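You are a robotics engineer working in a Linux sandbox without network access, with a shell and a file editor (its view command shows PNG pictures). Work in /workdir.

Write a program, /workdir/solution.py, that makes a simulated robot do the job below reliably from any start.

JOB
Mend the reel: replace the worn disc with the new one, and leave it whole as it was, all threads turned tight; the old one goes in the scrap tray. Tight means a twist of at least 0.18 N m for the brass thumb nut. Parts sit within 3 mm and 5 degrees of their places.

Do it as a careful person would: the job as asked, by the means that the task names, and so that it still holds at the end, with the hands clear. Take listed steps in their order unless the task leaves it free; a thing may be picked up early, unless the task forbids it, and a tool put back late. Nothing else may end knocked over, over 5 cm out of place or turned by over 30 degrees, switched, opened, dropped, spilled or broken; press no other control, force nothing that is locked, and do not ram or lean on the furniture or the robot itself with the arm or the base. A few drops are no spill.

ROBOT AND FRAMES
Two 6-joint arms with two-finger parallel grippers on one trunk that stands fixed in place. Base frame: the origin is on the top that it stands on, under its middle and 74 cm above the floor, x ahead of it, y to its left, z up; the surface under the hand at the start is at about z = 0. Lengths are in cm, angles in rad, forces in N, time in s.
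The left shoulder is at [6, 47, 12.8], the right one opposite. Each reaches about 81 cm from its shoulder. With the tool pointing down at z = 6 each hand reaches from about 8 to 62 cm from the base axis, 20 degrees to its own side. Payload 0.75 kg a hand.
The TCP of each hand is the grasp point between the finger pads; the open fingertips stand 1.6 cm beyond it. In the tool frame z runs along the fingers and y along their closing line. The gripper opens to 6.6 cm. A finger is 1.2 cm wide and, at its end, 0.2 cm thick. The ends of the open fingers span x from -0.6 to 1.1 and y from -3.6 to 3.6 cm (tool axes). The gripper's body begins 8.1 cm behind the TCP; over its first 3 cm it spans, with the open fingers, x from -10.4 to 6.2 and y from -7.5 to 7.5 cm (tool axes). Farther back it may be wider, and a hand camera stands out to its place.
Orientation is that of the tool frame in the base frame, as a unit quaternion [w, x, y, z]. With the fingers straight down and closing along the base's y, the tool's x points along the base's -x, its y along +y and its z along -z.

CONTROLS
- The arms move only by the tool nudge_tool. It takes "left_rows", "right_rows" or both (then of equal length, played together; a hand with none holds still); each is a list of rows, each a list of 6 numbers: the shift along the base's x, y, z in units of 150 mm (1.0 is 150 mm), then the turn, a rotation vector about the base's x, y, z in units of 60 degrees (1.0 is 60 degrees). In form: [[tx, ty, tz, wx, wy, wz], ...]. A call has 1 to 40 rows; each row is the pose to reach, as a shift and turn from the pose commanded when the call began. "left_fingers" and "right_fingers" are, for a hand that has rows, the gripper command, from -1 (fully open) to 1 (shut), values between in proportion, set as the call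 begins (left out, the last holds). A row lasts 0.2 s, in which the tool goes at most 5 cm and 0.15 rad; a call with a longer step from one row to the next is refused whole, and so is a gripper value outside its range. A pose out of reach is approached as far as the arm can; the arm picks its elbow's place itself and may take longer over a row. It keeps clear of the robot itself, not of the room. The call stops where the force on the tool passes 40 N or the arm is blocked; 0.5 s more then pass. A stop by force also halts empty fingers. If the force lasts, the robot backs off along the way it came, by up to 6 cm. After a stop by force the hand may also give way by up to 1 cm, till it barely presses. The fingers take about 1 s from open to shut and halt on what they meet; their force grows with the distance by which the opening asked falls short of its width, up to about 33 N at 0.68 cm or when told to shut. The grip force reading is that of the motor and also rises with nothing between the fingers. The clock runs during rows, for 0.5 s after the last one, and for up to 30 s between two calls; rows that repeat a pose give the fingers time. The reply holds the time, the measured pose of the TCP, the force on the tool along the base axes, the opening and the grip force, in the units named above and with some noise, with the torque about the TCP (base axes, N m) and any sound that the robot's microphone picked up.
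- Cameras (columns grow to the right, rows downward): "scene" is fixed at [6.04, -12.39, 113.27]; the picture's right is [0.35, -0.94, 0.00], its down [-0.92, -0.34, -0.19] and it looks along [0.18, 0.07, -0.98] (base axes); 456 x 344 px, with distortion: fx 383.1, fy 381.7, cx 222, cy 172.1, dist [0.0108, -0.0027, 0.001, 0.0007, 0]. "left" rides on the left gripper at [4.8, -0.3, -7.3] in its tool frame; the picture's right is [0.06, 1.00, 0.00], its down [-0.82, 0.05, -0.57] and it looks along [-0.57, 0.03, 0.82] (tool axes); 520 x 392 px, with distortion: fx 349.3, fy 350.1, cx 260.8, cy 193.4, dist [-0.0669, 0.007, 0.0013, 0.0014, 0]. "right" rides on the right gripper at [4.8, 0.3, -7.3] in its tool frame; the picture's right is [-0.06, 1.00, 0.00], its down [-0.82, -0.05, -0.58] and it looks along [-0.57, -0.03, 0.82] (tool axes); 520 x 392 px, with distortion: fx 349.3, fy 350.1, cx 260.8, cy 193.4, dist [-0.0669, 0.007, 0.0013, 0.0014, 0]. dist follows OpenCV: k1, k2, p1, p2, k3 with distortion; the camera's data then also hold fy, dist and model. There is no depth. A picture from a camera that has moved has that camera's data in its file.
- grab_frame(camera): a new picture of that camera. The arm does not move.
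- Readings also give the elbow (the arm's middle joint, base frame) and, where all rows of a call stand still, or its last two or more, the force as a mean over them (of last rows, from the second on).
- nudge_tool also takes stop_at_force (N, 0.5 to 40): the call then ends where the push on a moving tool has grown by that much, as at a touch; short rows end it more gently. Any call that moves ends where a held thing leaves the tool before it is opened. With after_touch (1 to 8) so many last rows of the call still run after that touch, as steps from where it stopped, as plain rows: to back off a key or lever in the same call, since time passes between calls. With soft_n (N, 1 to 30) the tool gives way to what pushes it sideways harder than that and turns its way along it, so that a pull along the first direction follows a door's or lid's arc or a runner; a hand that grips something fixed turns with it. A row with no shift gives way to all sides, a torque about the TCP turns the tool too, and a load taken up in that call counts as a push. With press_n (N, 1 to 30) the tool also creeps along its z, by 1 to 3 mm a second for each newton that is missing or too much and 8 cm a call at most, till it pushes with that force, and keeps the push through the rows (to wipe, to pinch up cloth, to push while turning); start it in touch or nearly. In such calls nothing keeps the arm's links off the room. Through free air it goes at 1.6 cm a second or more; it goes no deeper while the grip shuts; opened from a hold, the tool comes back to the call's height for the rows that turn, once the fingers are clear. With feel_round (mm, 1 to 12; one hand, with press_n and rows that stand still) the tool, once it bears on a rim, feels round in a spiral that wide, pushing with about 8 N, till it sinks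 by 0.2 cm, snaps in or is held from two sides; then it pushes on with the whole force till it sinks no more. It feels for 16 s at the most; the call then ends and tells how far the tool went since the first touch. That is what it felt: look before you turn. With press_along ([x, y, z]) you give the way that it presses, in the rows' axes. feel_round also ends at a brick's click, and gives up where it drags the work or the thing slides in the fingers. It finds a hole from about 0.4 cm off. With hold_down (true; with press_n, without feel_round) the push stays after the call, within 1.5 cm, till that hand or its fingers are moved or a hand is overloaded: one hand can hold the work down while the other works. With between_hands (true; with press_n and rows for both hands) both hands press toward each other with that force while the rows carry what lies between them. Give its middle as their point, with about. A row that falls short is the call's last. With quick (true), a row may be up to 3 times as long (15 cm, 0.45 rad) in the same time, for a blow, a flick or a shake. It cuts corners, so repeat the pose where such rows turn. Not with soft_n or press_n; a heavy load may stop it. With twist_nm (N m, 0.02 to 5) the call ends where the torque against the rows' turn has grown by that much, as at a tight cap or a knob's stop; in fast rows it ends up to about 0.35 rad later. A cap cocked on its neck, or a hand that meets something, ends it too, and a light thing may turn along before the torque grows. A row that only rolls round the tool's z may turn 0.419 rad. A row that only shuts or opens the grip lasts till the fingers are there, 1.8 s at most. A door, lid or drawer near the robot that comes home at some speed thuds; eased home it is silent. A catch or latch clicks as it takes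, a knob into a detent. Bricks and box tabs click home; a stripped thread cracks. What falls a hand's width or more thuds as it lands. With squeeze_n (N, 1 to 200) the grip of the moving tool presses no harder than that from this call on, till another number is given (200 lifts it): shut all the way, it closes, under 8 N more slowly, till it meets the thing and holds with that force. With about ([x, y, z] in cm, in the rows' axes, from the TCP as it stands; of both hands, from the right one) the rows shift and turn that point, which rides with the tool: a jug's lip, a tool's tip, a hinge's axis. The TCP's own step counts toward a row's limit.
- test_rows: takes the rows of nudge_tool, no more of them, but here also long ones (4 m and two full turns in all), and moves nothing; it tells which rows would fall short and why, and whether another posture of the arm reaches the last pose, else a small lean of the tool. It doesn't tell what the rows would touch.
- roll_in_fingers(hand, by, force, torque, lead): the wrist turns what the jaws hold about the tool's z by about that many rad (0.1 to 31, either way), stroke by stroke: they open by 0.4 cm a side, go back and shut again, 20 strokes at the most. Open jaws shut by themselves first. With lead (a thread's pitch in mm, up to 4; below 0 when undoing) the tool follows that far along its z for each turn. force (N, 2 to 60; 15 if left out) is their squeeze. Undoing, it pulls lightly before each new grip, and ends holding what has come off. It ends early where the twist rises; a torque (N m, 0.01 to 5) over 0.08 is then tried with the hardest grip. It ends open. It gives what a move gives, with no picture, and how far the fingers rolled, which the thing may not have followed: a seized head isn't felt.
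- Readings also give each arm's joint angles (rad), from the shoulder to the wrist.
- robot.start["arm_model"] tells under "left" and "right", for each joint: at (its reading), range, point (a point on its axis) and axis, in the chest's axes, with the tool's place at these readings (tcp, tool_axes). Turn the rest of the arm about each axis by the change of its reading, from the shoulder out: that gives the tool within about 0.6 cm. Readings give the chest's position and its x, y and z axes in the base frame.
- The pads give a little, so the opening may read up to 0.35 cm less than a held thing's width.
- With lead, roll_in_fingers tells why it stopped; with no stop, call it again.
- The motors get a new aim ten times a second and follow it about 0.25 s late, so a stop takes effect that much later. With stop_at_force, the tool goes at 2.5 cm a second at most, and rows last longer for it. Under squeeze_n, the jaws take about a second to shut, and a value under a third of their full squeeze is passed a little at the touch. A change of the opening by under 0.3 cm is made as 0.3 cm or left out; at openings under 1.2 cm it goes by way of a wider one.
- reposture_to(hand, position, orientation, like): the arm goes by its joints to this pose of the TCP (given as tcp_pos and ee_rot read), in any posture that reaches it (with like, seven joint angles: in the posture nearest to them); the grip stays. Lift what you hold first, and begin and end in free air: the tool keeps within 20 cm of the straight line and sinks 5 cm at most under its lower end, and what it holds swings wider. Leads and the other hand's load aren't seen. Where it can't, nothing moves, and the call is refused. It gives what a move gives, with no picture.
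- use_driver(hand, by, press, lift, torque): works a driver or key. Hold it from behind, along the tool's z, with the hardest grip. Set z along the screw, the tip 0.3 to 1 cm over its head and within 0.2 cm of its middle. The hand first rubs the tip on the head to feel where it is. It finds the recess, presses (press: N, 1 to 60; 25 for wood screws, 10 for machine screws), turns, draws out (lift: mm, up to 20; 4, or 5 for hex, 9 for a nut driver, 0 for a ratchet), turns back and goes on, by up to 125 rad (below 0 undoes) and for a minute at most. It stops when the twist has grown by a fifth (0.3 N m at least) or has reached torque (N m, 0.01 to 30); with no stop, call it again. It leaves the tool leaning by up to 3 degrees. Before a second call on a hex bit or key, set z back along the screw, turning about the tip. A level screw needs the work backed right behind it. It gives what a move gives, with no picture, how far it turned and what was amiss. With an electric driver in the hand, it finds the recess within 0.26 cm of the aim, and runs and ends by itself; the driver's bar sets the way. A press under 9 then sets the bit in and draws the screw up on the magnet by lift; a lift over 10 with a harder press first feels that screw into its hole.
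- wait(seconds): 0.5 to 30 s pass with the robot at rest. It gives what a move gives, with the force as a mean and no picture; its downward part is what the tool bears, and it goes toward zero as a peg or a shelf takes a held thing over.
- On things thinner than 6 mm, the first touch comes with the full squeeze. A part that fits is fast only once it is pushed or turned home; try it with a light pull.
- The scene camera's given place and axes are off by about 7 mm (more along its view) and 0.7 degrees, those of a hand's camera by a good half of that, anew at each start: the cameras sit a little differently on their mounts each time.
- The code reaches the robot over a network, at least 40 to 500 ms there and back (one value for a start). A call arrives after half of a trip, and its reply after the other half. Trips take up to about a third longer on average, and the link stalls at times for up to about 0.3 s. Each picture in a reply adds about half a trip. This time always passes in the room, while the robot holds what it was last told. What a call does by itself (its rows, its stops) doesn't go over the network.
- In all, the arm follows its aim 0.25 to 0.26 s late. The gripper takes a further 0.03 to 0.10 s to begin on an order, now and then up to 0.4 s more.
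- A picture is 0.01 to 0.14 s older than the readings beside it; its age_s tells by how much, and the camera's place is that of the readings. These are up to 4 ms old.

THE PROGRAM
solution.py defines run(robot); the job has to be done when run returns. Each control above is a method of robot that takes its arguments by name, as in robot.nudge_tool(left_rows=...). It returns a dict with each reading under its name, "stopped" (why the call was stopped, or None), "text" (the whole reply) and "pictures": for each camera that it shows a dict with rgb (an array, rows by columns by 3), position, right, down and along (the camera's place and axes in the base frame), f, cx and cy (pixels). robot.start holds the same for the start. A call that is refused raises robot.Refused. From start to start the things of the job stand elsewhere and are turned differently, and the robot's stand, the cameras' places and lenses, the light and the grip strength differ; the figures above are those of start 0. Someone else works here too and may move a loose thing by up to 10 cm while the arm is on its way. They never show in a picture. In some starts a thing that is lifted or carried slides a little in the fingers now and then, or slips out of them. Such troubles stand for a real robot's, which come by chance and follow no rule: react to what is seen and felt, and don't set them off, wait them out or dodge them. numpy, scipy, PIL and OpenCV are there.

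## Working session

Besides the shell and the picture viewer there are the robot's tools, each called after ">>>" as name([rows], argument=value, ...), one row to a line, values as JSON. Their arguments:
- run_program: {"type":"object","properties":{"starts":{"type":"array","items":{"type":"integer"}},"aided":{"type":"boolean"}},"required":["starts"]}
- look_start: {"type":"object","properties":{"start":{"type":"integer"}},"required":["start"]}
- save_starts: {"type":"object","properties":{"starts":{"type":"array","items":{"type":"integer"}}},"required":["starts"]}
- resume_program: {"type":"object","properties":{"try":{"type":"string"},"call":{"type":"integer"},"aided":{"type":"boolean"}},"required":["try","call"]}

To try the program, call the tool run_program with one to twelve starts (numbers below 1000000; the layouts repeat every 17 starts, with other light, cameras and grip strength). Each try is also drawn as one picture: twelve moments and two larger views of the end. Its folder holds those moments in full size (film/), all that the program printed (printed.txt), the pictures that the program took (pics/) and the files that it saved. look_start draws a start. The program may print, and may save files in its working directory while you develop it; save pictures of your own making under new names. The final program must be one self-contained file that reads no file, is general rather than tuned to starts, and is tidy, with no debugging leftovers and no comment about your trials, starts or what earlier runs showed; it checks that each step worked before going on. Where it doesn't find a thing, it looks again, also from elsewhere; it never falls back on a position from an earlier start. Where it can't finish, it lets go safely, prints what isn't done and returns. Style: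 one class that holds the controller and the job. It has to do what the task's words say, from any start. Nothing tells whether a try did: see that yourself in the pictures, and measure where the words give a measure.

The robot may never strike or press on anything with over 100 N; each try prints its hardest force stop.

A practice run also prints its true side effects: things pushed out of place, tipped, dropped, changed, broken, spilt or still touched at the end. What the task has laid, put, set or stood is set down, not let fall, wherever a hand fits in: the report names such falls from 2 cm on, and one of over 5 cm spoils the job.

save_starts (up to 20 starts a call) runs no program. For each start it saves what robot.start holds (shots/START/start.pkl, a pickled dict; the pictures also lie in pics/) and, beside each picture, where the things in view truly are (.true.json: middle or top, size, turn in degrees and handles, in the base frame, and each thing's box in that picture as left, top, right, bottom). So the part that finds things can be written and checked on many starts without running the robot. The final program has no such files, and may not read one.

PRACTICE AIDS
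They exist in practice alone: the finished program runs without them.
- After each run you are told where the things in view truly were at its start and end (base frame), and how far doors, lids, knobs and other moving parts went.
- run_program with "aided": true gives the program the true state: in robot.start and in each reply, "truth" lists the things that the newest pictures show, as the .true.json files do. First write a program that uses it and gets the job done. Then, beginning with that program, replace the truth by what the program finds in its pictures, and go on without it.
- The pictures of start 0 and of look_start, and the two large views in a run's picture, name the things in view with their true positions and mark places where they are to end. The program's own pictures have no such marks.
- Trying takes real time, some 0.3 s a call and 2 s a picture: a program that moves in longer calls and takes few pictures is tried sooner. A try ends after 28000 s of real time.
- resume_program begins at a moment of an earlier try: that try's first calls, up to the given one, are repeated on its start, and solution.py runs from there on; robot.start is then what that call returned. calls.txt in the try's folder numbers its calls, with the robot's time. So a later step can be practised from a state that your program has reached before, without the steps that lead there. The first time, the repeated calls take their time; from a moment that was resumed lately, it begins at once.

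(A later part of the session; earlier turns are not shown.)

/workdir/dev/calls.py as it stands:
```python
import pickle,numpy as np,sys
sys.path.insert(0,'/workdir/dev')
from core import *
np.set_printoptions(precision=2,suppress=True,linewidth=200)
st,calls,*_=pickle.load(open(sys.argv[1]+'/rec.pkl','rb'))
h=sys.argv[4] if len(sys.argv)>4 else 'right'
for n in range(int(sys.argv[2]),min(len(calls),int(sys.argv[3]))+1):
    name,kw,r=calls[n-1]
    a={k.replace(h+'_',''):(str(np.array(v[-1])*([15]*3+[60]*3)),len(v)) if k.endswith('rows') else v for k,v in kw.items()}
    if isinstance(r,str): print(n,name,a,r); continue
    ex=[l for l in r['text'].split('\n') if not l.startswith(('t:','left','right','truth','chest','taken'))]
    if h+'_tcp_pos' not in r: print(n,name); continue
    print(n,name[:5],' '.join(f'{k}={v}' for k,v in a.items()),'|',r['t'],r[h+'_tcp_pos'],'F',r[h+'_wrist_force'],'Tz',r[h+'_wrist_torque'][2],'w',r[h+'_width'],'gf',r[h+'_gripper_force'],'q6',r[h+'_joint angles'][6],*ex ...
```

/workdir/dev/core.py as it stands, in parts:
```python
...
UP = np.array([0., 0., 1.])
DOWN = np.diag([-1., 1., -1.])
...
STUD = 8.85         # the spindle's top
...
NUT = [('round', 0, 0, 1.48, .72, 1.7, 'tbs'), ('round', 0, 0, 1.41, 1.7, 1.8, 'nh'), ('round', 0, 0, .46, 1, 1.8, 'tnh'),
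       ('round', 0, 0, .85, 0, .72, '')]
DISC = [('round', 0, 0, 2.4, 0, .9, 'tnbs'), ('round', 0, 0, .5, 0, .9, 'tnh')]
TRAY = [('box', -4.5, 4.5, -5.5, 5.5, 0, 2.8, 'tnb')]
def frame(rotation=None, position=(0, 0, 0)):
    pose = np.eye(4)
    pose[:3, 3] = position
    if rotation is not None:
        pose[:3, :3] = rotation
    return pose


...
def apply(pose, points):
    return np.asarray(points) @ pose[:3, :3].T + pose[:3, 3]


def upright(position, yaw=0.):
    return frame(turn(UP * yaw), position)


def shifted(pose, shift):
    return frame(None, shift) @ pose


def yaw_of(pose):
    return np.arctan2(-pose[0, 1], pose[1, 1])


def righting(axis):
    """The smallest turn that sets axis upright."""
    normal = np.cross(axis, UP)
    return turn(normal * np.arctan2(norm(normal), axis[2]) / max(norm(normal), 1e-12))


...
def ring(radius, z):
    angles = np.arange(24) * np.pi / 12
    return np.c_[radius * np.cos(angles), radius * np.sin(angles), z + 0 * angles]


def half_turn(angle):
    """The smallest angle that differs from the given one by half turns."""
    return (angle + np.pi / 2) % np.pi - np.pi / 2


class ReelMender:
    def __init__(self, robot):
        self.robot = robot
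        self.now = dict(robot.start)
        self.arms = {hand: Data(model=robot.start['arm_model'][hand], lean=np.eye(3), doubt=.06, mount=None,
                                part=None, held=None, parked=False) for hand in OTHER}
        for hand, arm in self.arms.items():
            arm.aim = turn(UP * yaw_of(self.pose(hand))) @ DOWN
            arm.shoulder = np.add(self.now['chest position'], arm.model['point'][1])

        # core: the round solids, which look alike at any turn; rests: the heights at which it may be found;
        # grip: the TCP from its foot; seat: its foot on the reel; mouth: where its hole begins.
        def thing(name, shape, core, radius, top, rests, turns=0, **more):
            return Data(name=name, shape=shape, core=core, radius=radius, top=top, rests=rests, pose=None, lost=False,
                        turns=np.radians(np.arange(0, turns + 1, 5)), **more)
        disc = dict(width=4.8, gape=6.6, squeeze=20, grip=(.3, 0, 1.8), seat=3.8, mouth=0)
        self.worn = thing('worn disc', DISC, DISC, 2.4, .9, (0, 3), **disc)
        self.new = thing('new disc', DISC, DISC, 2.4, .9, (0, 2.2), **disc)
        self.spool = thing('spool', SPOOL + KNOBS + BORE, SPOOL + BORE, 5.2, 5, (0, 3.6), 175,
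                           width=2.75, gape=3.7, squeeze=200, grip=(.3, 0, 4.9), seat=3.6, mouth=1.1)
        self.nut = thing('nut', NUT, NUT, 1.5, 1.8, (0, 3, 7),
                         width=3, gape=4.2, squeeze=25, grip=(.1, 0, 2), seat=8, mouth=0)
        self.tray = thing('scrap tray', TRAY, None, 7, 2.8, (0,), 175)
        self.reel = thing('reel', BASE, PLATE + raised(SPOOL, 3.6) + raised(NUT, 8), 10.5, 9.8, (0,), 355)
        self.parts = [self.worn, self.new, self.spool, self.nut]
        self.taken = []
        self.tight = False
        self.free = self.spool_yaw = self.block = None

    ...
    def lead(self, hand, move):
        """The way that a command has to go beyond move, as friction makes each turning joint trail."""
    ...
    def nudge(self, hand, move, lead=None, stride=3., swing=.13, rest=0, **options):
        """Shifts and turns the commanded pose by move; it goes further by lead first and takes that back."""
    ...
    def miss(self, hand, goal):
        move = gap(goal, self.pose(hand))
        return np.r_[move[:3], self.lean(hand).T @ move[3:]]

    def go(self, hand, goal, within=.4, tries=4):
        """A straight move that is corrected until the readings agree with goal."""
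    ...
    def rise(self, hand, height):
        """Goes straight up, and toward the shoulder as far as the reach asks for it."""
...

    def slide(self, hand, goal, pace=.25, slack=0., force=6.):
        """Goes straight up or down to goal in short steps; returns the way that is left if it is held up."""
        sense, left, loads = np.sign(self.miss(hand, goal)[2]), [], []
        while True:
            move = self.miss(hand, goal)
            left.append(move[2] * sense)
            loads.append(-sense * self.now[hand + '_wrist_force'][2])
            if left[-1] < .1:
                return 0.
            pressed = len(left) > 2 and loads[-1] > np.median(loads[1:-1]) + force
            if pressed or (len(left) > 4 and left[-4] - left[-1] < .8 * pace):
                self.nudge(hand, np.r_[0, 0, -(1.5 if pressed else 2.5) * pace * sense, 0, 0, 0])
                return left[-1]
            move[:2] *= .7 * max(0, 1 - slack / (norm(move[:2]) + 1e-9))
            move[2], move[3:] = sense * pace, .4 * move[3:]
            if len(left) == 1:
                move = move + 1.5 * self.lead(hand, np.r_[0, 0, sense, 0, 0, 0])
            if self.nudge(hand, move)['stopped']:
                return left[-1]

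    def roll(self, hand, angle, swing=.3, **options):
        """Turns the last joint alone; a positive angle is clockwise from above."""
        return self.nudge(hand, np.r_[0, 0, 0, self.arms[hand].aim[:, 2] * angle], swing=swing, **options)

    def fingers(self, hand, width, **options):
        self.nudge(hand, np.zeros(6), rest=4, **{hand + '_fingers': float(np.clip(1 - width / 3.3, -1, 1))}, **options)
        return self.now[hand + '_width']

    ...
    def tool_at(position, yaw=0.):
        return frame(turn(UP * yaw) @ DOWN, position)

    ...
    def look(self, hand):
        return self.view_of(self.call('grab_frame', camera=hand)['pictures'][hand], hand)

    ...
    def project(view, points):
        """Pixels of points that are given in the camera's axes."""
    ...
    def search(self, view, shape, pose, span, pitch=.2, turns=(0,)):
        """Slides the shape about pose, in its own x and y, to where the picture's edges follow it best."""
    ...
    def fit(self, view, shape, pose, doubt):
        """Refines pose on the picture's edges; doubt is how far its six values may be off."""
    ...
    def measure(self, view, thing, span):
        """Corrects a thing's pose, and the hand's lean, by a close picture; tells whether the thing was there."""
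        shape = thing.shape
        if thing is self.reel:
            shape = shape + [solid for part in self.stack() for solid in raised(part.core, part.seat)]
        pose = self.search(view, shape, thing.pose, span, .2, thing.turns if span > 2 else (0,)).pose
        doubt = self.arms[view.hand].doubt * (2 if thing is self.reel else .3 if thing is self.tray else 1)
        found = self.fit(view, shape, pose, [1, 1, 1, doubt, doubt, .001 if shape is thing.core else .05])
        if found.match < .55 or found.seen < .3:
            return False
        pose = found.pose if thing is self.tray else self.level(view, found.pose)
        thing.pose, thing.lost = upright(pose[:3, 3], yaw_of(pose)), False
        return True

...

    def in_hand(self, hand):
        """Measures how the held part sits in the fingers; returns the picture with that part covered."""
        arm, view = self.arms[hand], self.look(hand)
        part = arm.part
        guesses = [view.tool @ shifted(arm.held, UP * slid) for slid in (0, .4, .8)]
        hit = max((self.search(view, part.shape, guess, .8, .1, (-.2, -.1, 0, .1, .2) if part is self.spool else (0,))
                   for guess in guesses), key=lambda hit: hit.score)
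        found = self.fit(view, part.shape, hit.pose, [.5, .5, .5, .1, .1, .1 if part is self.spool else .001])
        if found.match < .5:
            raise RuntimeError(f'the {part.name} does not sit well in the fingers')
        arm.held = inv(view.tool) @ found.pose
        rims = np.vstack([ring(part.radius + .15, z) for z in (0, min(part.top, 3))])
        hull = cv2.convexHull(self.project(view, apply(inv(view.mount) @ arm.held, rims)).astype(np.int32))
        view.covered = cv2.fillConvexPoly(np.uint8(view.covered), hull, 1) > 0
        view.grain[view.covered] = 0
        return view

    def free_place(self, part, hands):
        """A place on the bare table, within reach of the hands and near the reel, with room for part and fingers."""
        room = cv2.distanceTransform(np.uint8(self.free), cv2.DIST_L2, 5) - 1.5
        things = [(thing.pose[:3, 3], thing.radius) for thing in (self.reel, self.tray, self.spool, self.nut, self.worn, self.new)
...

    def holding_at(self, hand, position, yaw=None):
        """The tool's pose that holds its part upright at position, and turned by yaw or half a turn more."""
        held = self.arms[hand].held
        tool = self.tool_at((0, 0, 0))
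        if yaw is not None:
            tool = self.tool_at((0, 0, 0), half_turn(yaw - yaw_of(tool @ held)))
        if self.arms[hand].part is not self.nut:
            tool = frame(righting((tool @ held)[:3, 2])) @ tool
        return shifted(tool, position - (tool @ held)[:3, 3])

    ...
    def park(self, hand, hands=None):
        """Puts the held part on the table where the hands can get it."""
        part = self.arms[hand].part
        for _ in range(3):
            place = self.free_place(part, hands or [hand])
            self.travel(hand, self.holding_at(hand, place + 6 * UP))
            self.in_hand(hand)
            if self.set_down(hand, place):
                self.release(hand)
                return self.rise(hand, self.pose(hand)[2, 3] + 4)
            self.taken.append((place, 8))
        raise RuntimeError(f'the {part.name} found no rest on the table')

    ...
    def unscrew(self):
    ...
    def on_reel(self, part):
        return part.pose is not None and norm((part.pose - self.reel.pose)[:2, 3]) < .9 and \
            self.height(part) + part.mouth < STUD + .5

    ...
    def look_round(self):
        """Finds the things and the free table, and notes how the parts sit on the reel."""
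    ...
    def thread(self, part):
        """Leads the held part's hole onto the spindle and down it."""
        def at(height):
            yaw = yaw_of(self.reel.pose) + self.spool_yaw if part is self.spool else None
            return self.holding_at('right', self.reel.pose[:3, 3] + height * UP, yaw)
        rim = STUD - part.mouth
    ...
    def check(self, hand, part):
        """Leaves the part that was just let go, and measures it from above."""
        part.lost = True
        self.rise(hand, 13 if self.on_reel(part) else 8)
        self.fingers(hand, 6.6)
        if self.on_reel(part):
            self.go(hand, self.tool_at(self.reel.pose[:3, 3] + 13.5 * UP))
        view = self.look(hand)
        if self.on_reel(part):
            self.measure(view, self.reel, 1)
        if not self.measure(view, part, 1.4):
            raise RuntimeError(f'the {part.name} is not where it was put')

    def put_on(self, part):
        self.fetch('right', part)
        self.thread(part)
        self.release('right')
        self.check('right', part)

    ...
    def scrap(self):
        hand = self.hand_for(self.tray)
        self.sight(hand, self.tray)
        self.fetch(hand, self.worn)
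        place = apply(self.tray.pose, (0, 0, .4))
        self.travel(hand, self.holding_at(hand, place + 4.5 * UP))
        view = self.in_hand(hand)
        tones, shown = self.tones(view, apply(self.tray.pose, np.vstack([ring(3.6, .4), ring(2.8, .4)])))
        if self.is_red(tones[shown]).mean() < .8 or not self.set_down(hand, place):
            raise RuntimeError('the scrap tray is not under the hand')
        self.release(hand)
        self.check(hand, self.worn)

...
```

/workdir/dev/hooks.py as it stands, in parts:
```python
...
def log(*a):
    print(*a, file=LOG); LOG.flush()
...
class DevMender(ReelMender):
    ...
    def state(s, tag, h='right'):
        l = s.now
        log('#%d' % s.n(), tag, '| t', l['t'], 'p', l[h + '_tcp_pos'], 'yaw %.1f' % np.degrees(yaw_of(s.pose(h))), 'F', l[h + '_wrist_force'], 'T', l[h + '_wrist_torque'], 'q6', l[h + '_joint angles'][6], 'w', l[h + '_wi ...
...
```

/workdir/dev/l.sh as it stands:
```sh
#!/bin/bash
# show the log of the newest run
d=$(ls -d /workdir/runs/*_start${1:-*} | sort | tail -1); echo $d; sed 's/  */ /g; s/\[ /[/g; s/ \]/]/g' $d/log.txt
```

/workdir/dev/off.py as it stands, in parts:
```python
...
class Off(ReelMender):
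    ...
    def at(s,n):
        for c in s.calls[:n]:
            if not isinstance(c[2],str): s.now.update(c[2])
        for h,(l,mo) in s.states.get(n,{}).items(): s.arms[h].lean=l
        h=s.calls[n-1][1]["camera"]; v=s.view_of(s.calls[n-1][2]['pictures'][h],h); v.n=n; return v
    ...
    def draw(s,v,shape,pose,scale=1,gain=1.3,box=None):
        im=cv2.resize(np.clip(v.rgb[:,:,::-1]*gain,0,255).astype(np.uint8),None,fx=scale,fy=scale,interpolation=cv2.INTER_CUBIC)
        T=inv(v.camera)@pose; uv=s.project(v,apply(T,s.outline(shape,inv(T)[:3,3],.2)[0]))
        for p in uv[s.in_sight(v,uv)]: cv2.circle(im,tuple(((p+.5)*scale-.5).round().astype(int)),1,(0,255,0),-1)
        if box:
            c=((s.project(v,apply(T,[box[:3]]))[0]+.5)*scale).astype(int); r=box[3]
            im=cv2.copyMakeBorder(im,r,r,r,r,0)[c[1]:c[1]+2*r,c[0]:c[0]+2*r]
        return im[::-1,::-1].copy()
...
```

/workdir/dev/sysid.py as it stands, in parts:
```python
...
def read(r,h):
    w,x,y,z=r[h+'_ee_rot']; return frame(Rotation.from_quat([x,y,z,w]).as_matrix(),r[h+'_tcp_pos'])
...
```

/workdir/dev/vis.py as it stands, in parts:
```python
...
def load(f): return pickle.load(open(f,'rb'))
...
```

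```bash
cd /workdir && python dev/calls.py runs/014_start2 1 4 left | sed 's/  */ /g' | cut -c1-400; python - <<'E'
import pickle,sys
sys.path.insert(0,'dev')
from core import *
st,calls,*_=pickle.load(open('runs/014_start2/rec.pkl','rb'))
print(st['left_tcp_pos'],st['right_tcp_pos'],st['left_joint angles'],st['left_ee_rot'])
st,calls,*_=pickle.load(open('runs/014_start0/rec.pkl','rb'))
last=None
for n,c in enumerate(calls):
    if isinstance(c[2],str): continue
    for t in c[2].get('truth',[]):
        if 'walnut' in t['name'] and t['yaw']!=last: print(n+1,t['yaw'],end='; '); last=t['yaw']
E
```

```text
1 nudge rows=('[0. 0. 2.63 0. 0. 0. ]', 5) | 1.7 [39.61, 46.93, 32.98] F [-4.7, 0.1, -3.6] Tz -0.09 w 6.6 gf 0.0 q6 0.002
2 nudge right_rows=('[0. 0. 1.93 0. 0. 0. ]', 5) | 3.4 [39.62, 46.92, 33.0] F [-4.2, 1.4, -4.8] Tz -0.05 w 6.6 gf 0.0 q6 0.002
3 nudge right_rows=('[-17.57 16.03 -0.9 0.24 30.6 0.41]', 12) | 6.6 [39.63, 46.91, 33.02] F [-1.1, 0.9, -1.3] Tz -0.07 w 6.6 gf 0.0 q6 0.003
4 nudge right_rows=('[0. 0. 0. 0. 0. 0.]', 5) right_fingers=0.09090909090909083 | 8.7 [39.64, 46.91, 33.03] F [-1.0, 1.0, -1.0] Tz -0.03 w 6.6 gf 0.0 q6 0.003
[39.69, 46.87, 30.37] [34.66, -46.04, 31.07] [0.003, -0.031, 0.0, 1.354, -0.002, 1.84, 0.002] [-0.01, 0.0, 1.0, 0.001]
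1 -90.0; 128 -89.0; 129 -88.0; 140 -89.0; 322 -90.0; 323 -91.0; 353 -90.0; 354 -73.0; 481 -74.0; 
```

```bash
cd /workdir && cat > dev/t.py <<'E'
from off import *
import glob
ims=[]
for run,n in (('runs/014_start2',383),('runs/014_start3',407),('runs/014_start0',381)):
    fs=sorted(glob.glob(run+'/fit_%03d_*'%n)); a,b=[cv2.imread(f) for f in fs[:2]]
    g=(a[...,1]>200)&(a[...,2]<120); b[g]=(0,255,255)
    ims.append(cv2.resize(np.clip(b[:,100:420]*1.3,0,255).astype(np.uint8),None,fx=2,fy=2,interpolation=cv2.INTER_CUBIC)[::-1,::-1])
top=np.hstack(ims); ims=[]
for run in ('runs/014_start2','runs/014_start3','runs/014_start0'):
    L=open(run+'/log.txt').read().split('\n'); i=[k for k,l in enumerate(L) if 'check right spool' in l][-1]
    n=int([l for l in L[i:] if 'fit 16' in l][0].split()[0][1:])
    b=cv2.imread(sorted(glob.glob(run+'/fit_%03d_*'%n))[0])
    ims.append(cv2.resize(np.clip(b[:,100:420]*1.3,0,255).astype(np.uint8),None,fx=2,fy=2,interpolation=cv2.INTER_CUBIC)[::-1,::-1])
cv2.imwrite('viz/a.png',np.vstack([top,np.hstack(ims)]))
E
python dev/t.py; python dev/calls.py runs/014_start0 351 355 | sed 's/  */ /g' | cut -c1-200; dev/l.sh 2 | head -12 | cut -c1-200
```

```text
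351 nudge rows=('[-0. -0. -0.25 -0.03 0.03 -0.02]', 1) | 556.6 [28.03, -16.58, 8.54] F [2.5, 2.6, 12.8] Tz -0.04 w 2.74 gf 32.8 q6 0.937
352 nudge rows=('[0. 0. 0.38 0. 0. 0. ]', 1) | 557.5 [28.03, -16.59, 8.54] F [2.1, 2.2, 6.9] Tz -0.04 w 2.74 gf 33.1 q6 0.937
353 nudge rows=('[0. 0. 0. 0. 0. 0.]', 5) fingers=-0.13636363636363646 | 559.3 [27.88, -16.89, 8.48] F [0.4, -1.8, 5.1] Tz 0.05 w 3.74 gf 0.3 q6 0.941
354 nudge rows=('[0. 0. 4.52 0. 0. 0. ]', 6) | 561.2 [27.45, -16.97, 12.05] F [-2.1, -2.7, -3.0] Tz 0.01 w 3.74 gf 0.1 q6 0.949
355 nudge rows=('[ 0.43 0.08 0.95 1.23 -1.27 -0.03]', 5) | 562.9 [27.87, -16.72, 13.13] F [-0.2, 1.0, -1.5] Tz -0.04 w 3.74 gf 0.1 q6 0.941
/workdir/runs/014_start2
#1 go l [39.69 46.87 33.] n 1 miss [0.08 -0.06 0.02 0. -0.11 -0.]
#2 go r [34.67 -46.02 33.] n 1 miss [0.1 0.01 0.1 0. 0. 0.]
#3 go r [17. -30. 32.] n 1 miss [-0.04 -0.16 -0.42 0.31 0.77 0.27]
#9 go l [17. 11. 32.] n 1 miss [0.04 0.15 -0.05 -0.91 0.77 0.14]
#15 go l [17. 29. 32.] n 1 miss [0. 0.13 -0.28 0.19 -0.06 -0.17]
#17 go r [17. -9. 32.] n 1 miss [-0.35 -0.1 0.48 0.58 -0.06 -0.05]
#18 > find reel . t 29.1
#8 spot reel 0.77 [22.41 -33.05 0.1]
#18 > find new disc . t 29.1
#18 spot new disc 0.94 [26.66 -3.3 1.81]
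#18 > find scrap tray . t 29.1
```

View /workdir/viz/a.png

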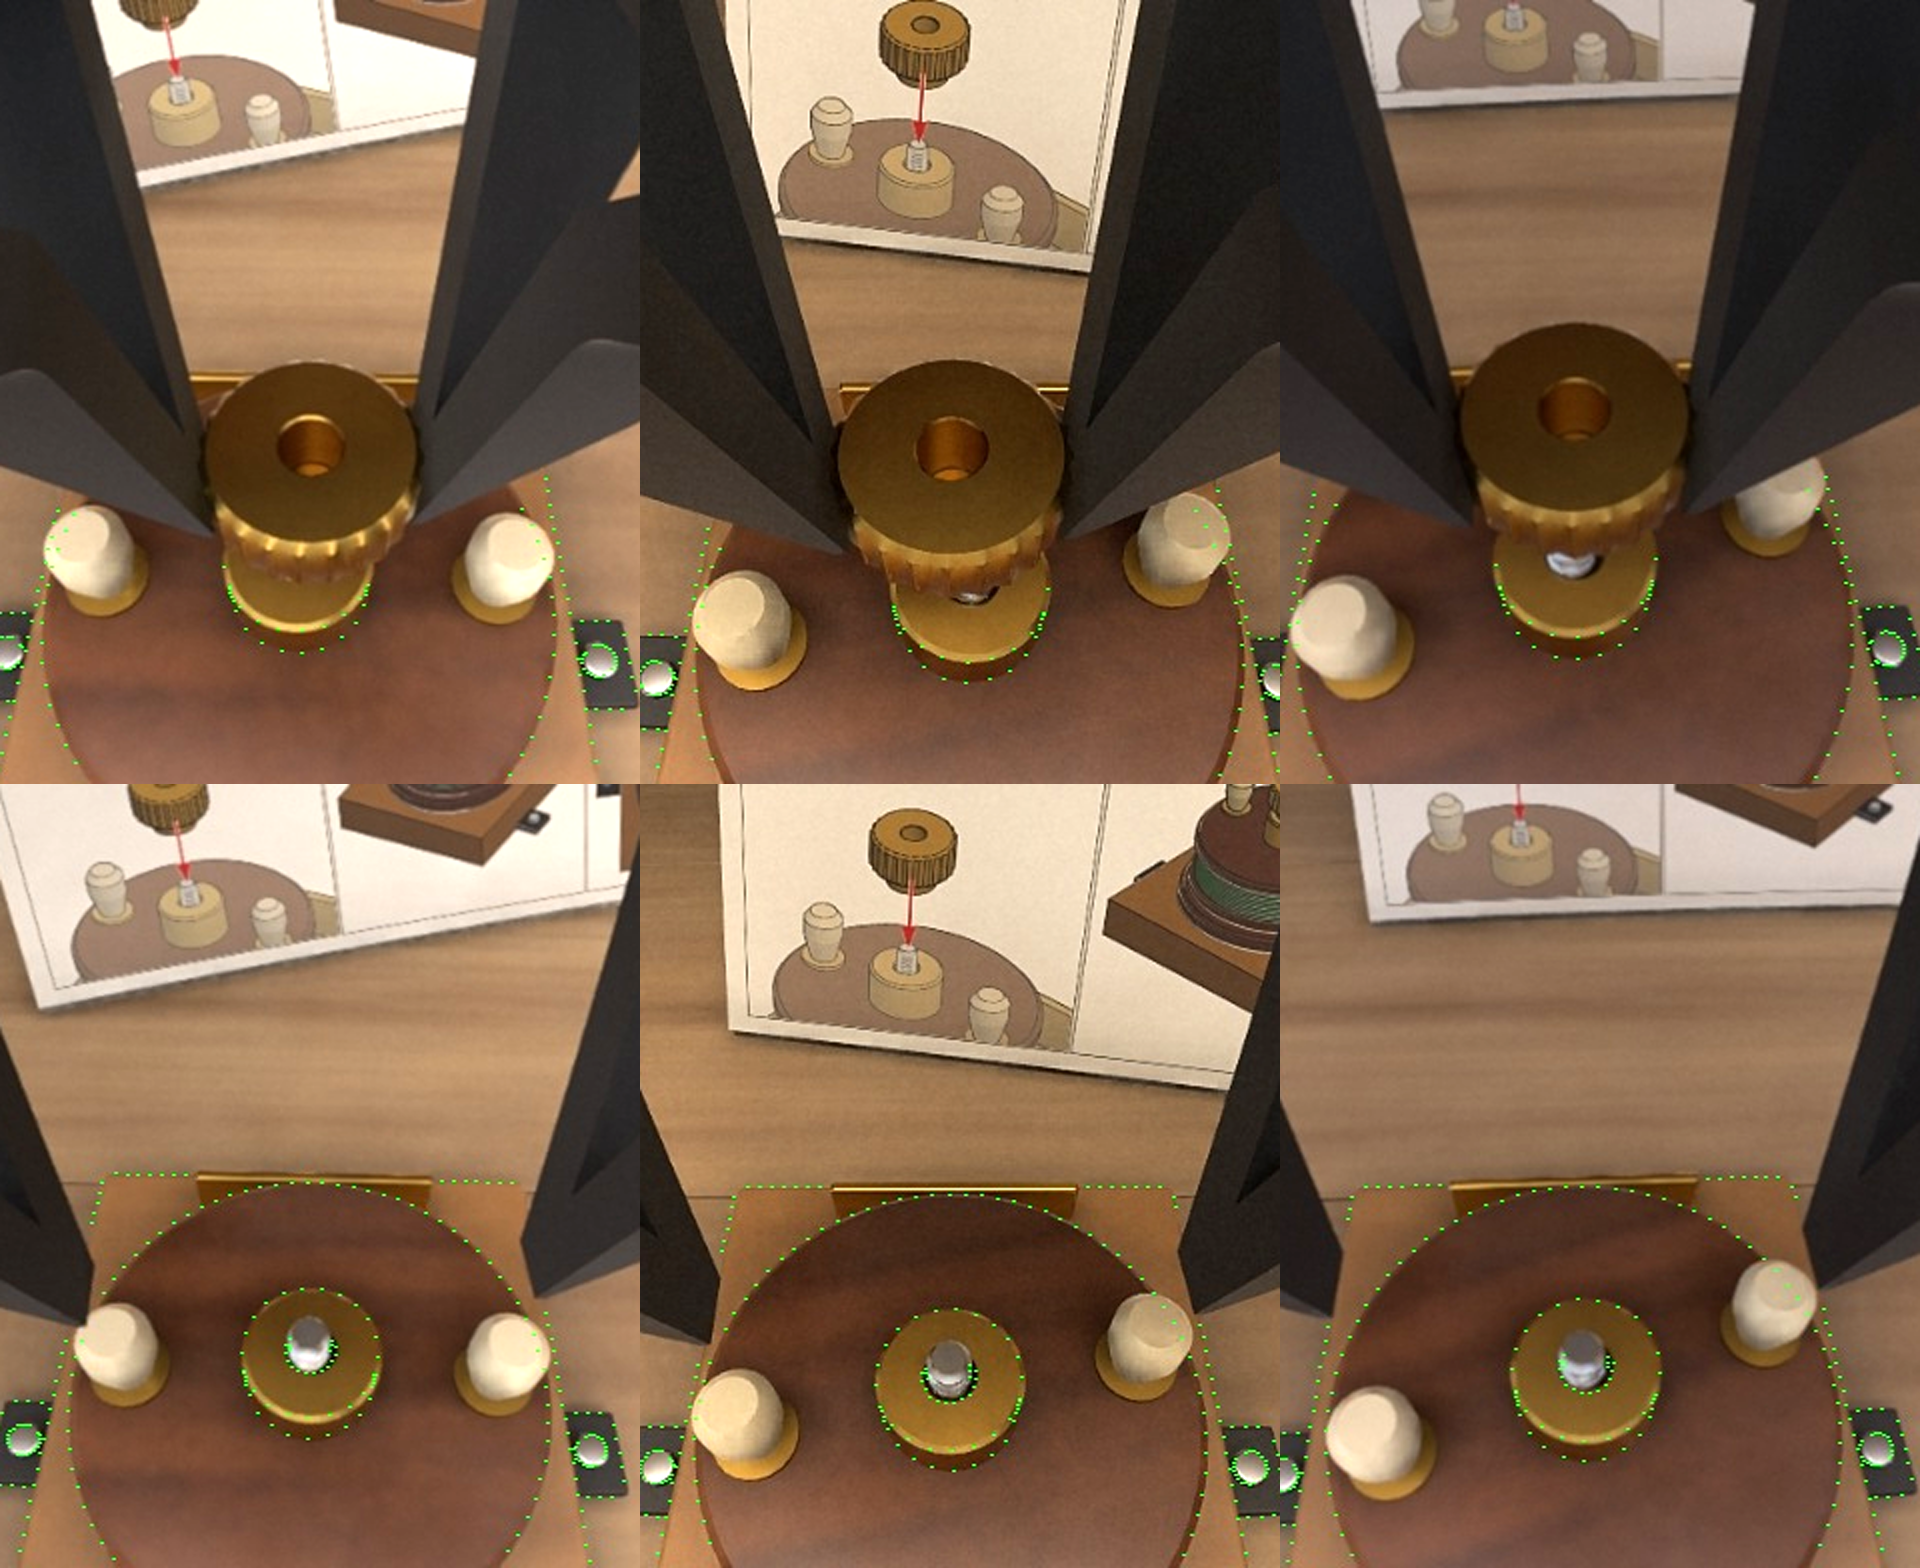

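```bash
cd /workdir && cat > dev/t.py <<'E'
from off import *
import glob,re
TOP=[('round',0,0,1.41,1.7,1.8,'tn'),('round',0,0,.46,1,1.8,'tnh')]
TOP2=[('round',0,0,1.42,1.7,1.8,'tn')]
ims=[]
for run in sorted(glob.glob('runs/014_*')):
    L=open(run+'/log.txt').read().split('\n'); m=Off(run)
    for k,l in enumerate(L):
        if ' held ' in l and 'fit 4 ' in re.sub(' +',' ',L[k-1]):
            n=int(l.split()[0][1:]); m=Off(run); v=m.at(n); v.covered[:]=False
            pose=v.tool@inv(m.tool_at((0,0,2)))
            pose=m.search(v,NUT,pose,.6,.05).pose; out=[]
            for S in (TOP,TOP2):
                r=m.fit(v,S,pose,(.5,.5,.5,.1,.1,.001)); H=inv(v.tool)@r.pose
                out.append('%s %s %.2f'%(H[:3,3],np.degrees(H[:2,2]).round(1),r.match))
                if S is TOP: ims.append(m.draw(v,S,r.pose,2,1.7,(0,0,1.4,170)))
            t=[x for x in m.now['truth'] if 'nut' in x['name']][0]
            sl=[x for x in L[k:k+8] if 'slide' in x][0]; left=float(re.search(r'left (\S+)',sl).group(1)); z=float(re.search(r'held \[(.*?)\]',l).group(1).split()[2])
            print(run[-1],n,re.sub(' +',' ',l.split('held')[1].split('TRUE')[0]),'|',*out,'tilt',t['tilt'],'contact z %.2f'%(z+left-(1.3 if n<200 else .95)))
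while len(ims)%6: ims.append(ims[0]*0)
cv2.imwrite('viz/a.png',np.vstack([np.hstack(ims[i:i+6]) for i in range(0,len(ims),6)]))
E
python dev/t.py
```

```text
0 86  [-0.21 0. 2.59] tilt [0.9 0.2]  | [0.05 0.01 2.34] [-2.4 -0.5] 0.90 [ 0.19 -0.01  2.16] [0.4 0.4] 0.86 tilt 0 contact z 2.66
0 381  [-0.1 0. 2.04] tilt [ 0.3 -0.2]  | [-0.02 -0.01  1.97] [-0.9  0.2] 0.84 [-0.04 -0.01  2.01] [-1.2  0.3] 1.00 tilt 0 contact z 2.12
1 78  [-0.12 -0.01 1.98] tilt [0.1 0.2]  | [-0.04 -0.    1.91] [-1.  -0.2] 0.90 [-0.07 -0.01  1.97] [-1.  -0.3] 1.00 tilt 0 contact z 1.89
1 356  [ 0.07 -0.01 2.18] tilt [ 1.7 -0.4]  | [0.33 0.   1.95] [-1.7 -0.4] 0.90 [ 0.3  -0.    1.99] [-1.9 -0.5] 1.00 tilt 0 contact z 1.96
2 87  [-0.1 -0.01 2.3 ] tilt [ 2.2 -0.5]  | [ 0.22 -0.    1.96] [-2.1  0.2] 0.84 [ 0.19 -0.02  2.02] [-2.2  0.5] 0.93 tilt 0 contact z 2.01
2 383  [-0.13 -0.02 2.41] tilt [4.3 0. ]  | [ 0.25 -0.    2.02] [-1.6 -0.1] 0.82 [ 0.23 -0.02  1.97] [3.7 0.9] 0.90 tilt 0 contact z 2.05
3 79  [-0.09 -0.03 2.06] tilt [2.4 1.7]  | [ 0.12 -0.01  1.84] [-0.6  0.5] 1.00 [ 0.08 -0.01  1.91] [-0.4  0.6] 1.00 tilt 0 contact z 2.05
3 407  [-0.1 -0.01 2.24] tilt [ 2.1 -0.1]  | [ 0.11 -0.    2.02] [-1.3 -0. ] 0.92 [ 0.08 -0.01  2.07] [-1.5  0.2] 0.97 tilt 0 contact z 2.01
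4 80  [ 0.06 -0.02 1.98] tilt [0.2 0.7]  | [ 0.15 -0.01  1.89] [-1.3  0.3] 0.92 [ 0.12 -0.01  1.95] [-1.2  0.2] 0.93 tilt 0 contact z 1.99
4 371  [0.17 0.01 1.91] tilt [-1.4 -0.3]  | [0.13 0.   1.95] [-0.9  0.2] 0.92 [ 0.1  -0.01  2.01] [-0.9  0.7] 1.00 tilt 0 contact z 2.16
5 78  [-0.28 0.01 2. ] tilt [ 0.9 -0.4]  | [-0.17  0.01  1.89] [-0.5 -0.3] 0.96 [-0.2   0.    1.95] [-0.7 -0.1] 0.97 tilt 0 contact z 1.94
5 307  [ 0.16 -0.02 1.97] tilt [-1.1 0.7]  | [ 0.15 -0.01  1.99] [-1.1  0.4] 0.96 [ 0.12 -0.01  2.05] [-1.2  0.5] 1.00 tilt 0 contact z 1.95
```

View /workdir/viz/a.png

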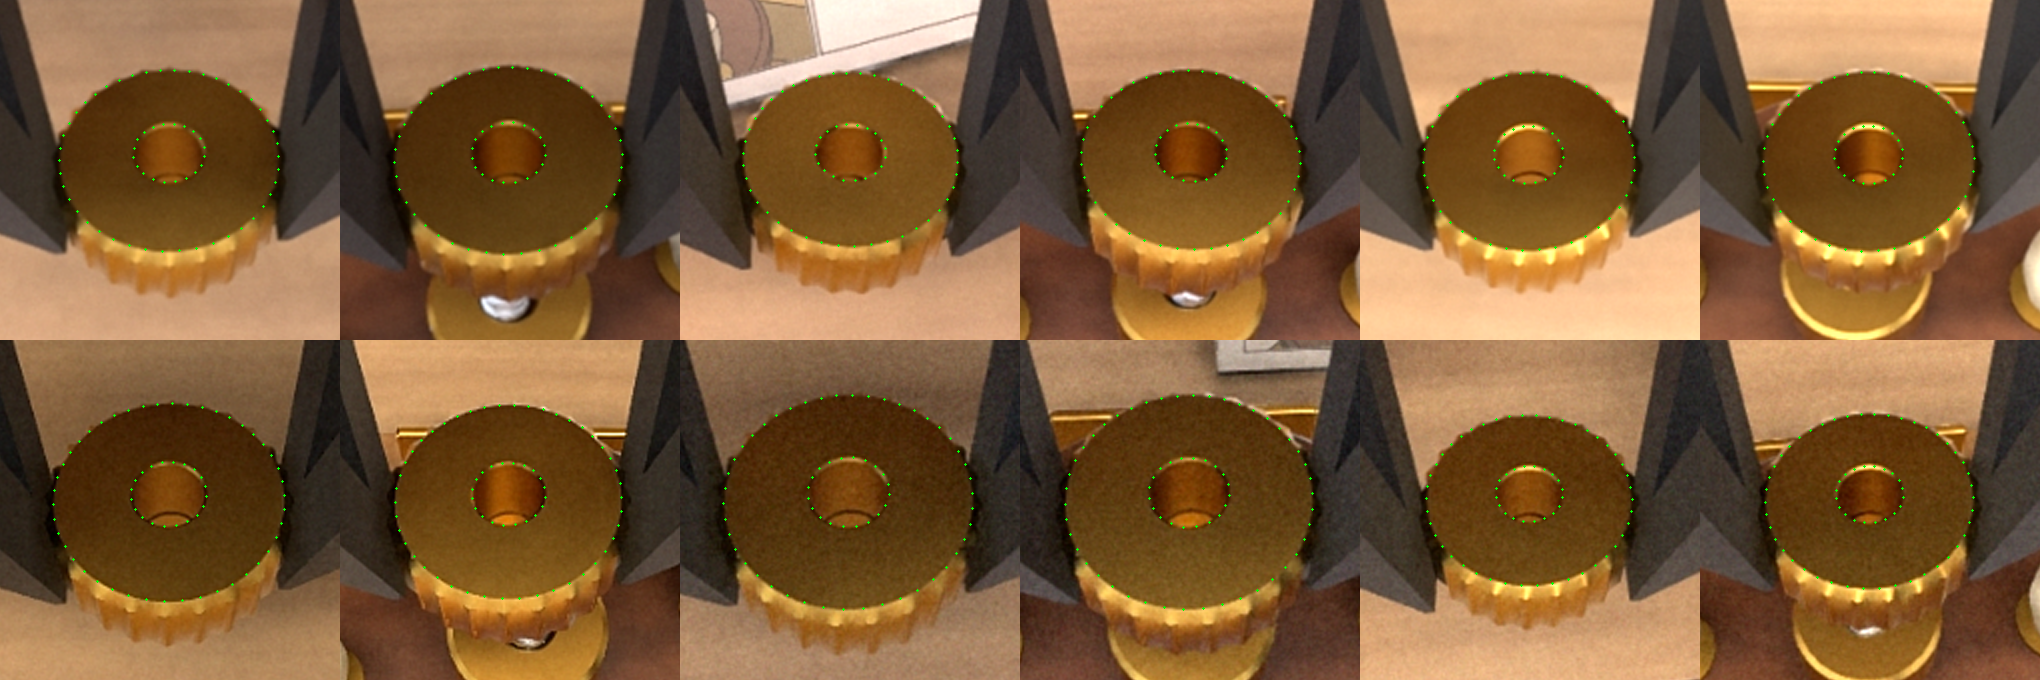

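```bash
cd /workdir && cat > dev/ed.py <<'E'
import re
class Ed:
    def __init__(s,f='/workdir/dev/core.py'): s.f=f; s.s=open(f).read()
    def rep(s,a,b):
        assert s.s.count(a)==1,(s.s.count(a),a); s.s=s.s.replace(a,b)
    def method(s,name,new):
        m=re.search(r'    def %s\(self.*?(?=\n    def |\n    # ----|\n    @static|\n\ndef |\Z)'%name,s.s,re.S); assert m,name
        s.s=s.s[:m.start()]+(new.strip('\n')+'\n' if new else '')+s.s[m.end()+(0 if new else 1):]
    def save(s): open(s.f,'w').write(s.s)
E
cat > dev/t.py <<'E'
from ed import Ed
e=Ed()
e.rep("DISC = [(","NUT_FACE = [('round', 0, 0, 1.42, 1.7, 1.8, 'tn'), NUT[2]]\nDISC = [(")
e.method('in_hand','''
    def in_hand(self, hand):
        """Measures how the held part sits in the fingers; returns the picture with that part covered."""
        arm, view = self.arms[hand], self.look(hand)
        part, is_spool = arm.part, arm.part is self.spool
        shape = NUT_FACE if part is self.nut else part.shape
        whole = Data(**{**vars(view), 'covered': view.covered & is_spool})
        hits = [self.search(view, shape, view.tool @ shifted(arm.held, UP * slid), .8, .1, np.arange(-2, 3) * .1 * is_spool)
                for slid in (0, .3, .6, -.3)]
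        found = max((self.fit(whole, shape, hit.pose, [.5, .5, .5, .1, .1, .1 if is_spool else .001]) for hit in hits),
                    key=lambda found: found.match)
        if found.match < .5:
            raise RuntimeError(f'the {part.name} does not sit well in the fingers')
        arm.held = inv(view.tool) @ found.pose
        rims = np.vstack([ring(part.radius + .15, z) for z in (0, min(part.top, 3))])
        hull = cv2.convexHull(self.project(view, apply(inv(view.mount) @ arm.held, rims)).astype(np.int32))
        view.covered = cv2.fillConvexPoly(np.uint8(view.covered), hull, 1) > 0
        view.grain[view.covered] = 0
        return view
''')
e.method('slide','''
    def slide(self, hand, goal, pace=.25, slack=0., force=6.):
        """Goes straight up or down to goal in short steps; returns the way that is left if it is held up."""
        sense, left, loads = np.sign(self.miss(hand, goal)[2]), [], []
        way = np.r_[sense * UP, 0, 0, 0]
        while True:
            move = self.miss(hand, goal)
            left.append(move[2] * sense)
            loads.append(-sense * self.now[hand + '_wrist_force'][2])
            if left[-1] < .1:
                return 0.
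            recent = left[1:][-4:]
            behind = pace * (len(recent) - 1) - np.ptp(recent or 0)
            if len(left) > 2 and (behind > 2.2 * pace or loads[-1] > np.median(loads[1:-1]) + force):
                self.nudge(hand, self.lead(hand, -way) - max(behind, .1) * way)
                return left[-1]
            move[:2] *= .7 * max(0, 1 - slack / (norm(move[:2]) + 1e-9))
            move[2], move[3:] = sense * pace, (.15 if slack else .4) * move[3:]
            if self.nudge(hand, move + 1.5 * self.lead(hand, way) * (len(left) == 1))['stopped']:
                return left[-1]
''')
e.method('release','''
    def release(self, hand, lift=0.):
        """Opens the fingers a little, and draws them straight up by lift."""
        arm, start = self.arms[hand], self.pose(hand)
        part, arm.part = arm.part, None
        part.pose = upright(part.pose[:3, 3], yaw_of(part.pose))
        self.fingers(hand, part.width + 1.1)
        if lift:
            self.slide(hand, shifted(start, lift * UP), .6, force=20)
''')
e.method('holding_at','''
    def holding_at(self, hand, position, yaw=0.):
        """The tool's pose, turned by yaw, that holds its part upright at position."""
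        held, tool = self.arms[hand].held, self.tool_at((0, 0, 0), yaw)
        if self.arms[hand].part is not self.nut:
            tool = frame(righting((tool @ held)[:3, 2])) @ tool
        return shifted(tool, position - (tool @ held)[:3, 3])
''')
e.rep("""            yaw = yaw_of(self.reel.pose) + self.spool_yaw if part is self.spool else None
            return self.holding_at('right', self.reel.pose[:3, 3] + height * UP, yaw)""",
"""            yaw = yaw_of(self.reel.pose) + self.spool_yaw - yaw_of(frame(DOWN) @ self.arms['right'].held)
            return self.holding_at('right', self.reel.pose[:3, 3] + height * UP, half_turn(yaw) * (part is self.spool))""")
e.rep("""                self.release(hand)
                return self.rise(hand, self.pose(hand)[2, 3] + 4)""","""                return self.release(hand, 2)""")
e.rep("""        self.thread(part)
        self.release('right')
        self.check""","""        self.thread(part)
        self.check""")
e.rep("""        self.release(hand)
        self.check(hand, self.worn)""","""        self.check(hand, self.worn)""")
e.rep('''        """Leaves the part that was just let go, and measures it from above."""
        part.lost = True
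''','''        """Lets go of the part and measures from above how it lies."""
        self.release(hand, 3 if self.on_reel(part) else 2.8)
        part.lost = True
''')
e.rep("pose = self.search(view, shape, thing.pose, span, .2, thing.turns if span > 2 else (0,)).pose","pose = self.search(view, shape, thing.pose, span, .2, thing.turns).pose")
e.rep("grip=(.3, 0, 4.9)","grip=(.3, 0, 5)")
e.rep("grip=(.1, 0, 2)","grip=(0, 0, 2)")
e.save()
E
python dev/t.py; cat > dev/e9.py <<'E'
def script(m):
    h='right'; m.look_round(); m.unscrew(); m.state('off')
    at=lambda z,d: m.holding_at(h,m.reel.pose[:3,3]+[*d,z])
    for d in [(0,0),(.2,0),(-.2,0),(.35,0),(-.35,0),(0,.3),(0,-.3),(.25,.25),(0,0)]:
        m.go(h,at(STUD+1.6,(0,0))); v=m.in_hand(h); m.measure(v,m.reel,1)
        m.go(h,at(STUD+1.6,d),.08,6); m.slide(h,at(STUD-1,d)); m.state('TOUCH %s est %s'%(d,m.nut.pose[:3,3]-m.reel.pose[:3,3]))
        m.nudge(h,np.zeros(6),rest=2,press_n=5,feel_round=3); m.state('FELT est %s'%(m.nut.pose[:3,3]-m.reel.pose[:3,3]))
        last=d
        if len([1 for c in m.robot.calls if 'feel_round' in c[1]])<9: m.slide(h,shifted(m.pose(h),UP*1.2),.5,force=20)
    for k in range(4):
        m.roll(h,.5); m.state('ROLLED'); m.nudge(h,np.r_[UP,0,0,0],rest=2); m.state('PULLED'); m.nudge(h,np.r_[-UP,0,0,0],rest=2)
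E
cat dev/core.py dev/hooks.py dev/e9.py > solution.py
```

```text
(no output)
```

>>> run_program(starts=[2,3], aided=true)

```text
start 2: the program ran to its end; ended at 535 s after 255 calls; force stops 0; side effects: tr spool is still touched; tr nut is still touched; picture: runs/015_start2/film.png
truly, at the start (base frame, cm): new disc middle [26.7, -1.9, 2.7], turned -108.0 degrees; walnut spool middle [23.0, -32.0, 6.1], turned -90.0 degrees; brass thumb nut middle [23.0, -32.0, 8.9], turned -90.0 degrees; scrap top [17.7, 14.1, 0.4], turned -113.0 degrees; reel leaflet middle [57.4, -36.4, 13.3], turned -71.0 degrees; reel grease can middle [68.5, 45.0, 2.5], turned -14.0 degrees; spool of line middle [66.5, 35.0, 3.0], turned 0.0 degrees
truly, at the end (base frame, cm): new disc middle [26.7, -1.9, 2.7], turned -108.0 degrees; walnut spool middle [23.0, -32.0, 6.1], turned -97.0 degrees; brass thumb nut middle [23.0, -32.0, 9.8], turned -174.0 degrees; scrap top [17.7, 14.1, 0.4], turned -113.0 degrees; spares block middle [26.7, -1.9, 1.6], turned -108.0 degrees; reel leaflet middle [57.4, -36.4, 13.3], turned -71.0 degrees; scrap tray middle [17.7, 14.1, 1.4], turned -113.0 degrees

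start 3: the program crashed; ended at 218 s after 97 calls; force stops 0; side effects: none; picture: runs/015_start3/film.png
truly, at the start (base frame, cm): new disc middle [19.2, 4.4, 2.7], turned -98.0 degrees; walnut spool middle [13.0, -22.0, 6.1], turned -90.0 degrees; brass thumb nut middle [13.0, -22.0, 8.9], turned -90.0 degrees; scrap top [2.7, 24.8, 0.4], turned -93.0 degrees; reel leaflet middle [36.6, -34.7, 13.3], turned -100.0 degrees; spool of line middle [56.5, 45.0, 3.0], turned 0.0 degrees; reel grease can middle [58.5, 55.0, 2.5], turned -14.0 degrees; spool of line middle [58.5, -67.0, 3.0], turned 14.0 degrees
truly, at the end (base frame, cm): new disc middle [19.2, 4.4, 2.7], turned -98.0 degrees; walnut spool middle [13.0, -22.0, 6.1], turned -90.0 degrees; brass thumb nut middle [13.0, -22.0, 9.6], turned -98.0 degrees; scrap top [2.7, 24.8, 0.4], turned -93.0 degrees; reel leaflet middle [36.6, -34.7, 13.3], turned -100.0 degrees; spares block middle [19.2, 4.4, 1.6], turned -98.0 degrees; scrap tray middle [2.7, 24.8, 1.4], turned -93.0 degrees
Traceback (most recent call last):
  File "solution.py", line 959, in run
    try: script(m)
         ~~~~~~^^^
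  File "solution.py", line 967, in script
    m.go(h,at(STUD+1.6,(0,0))); v=m.in_hand(h); m.measure(v,m.reel,1)
    ~~~~^^^^^^^^^^^^^^^^^^^^^^
  File "solution.py", line 912, in go
    n = s.n(); super().go(hand, goal, *a, **kw)
               ~~~~~~~~~~^^^^^^^^^^^^^^^^^^^^^^
  File "solution.py", line 188, in go
    stopped = self.nudge(hand, move, self.lead(hand, move), 2 if self.arms[hand].part else 3)['stopped']
              ~~~~~~~~~~^^^^^^^^^^^^^^^^^^^^^^^^^^^^^^^^^^^^^^^^^^^^^^^^^^^^^^^^^^^^^^^^^^^^^
  File "solution.py", line 175, in nudge
    raise RuntimeError(f'the {part.name} slipped out of the fingers')
RuntimeError: the nut slipped out of the fingers
```

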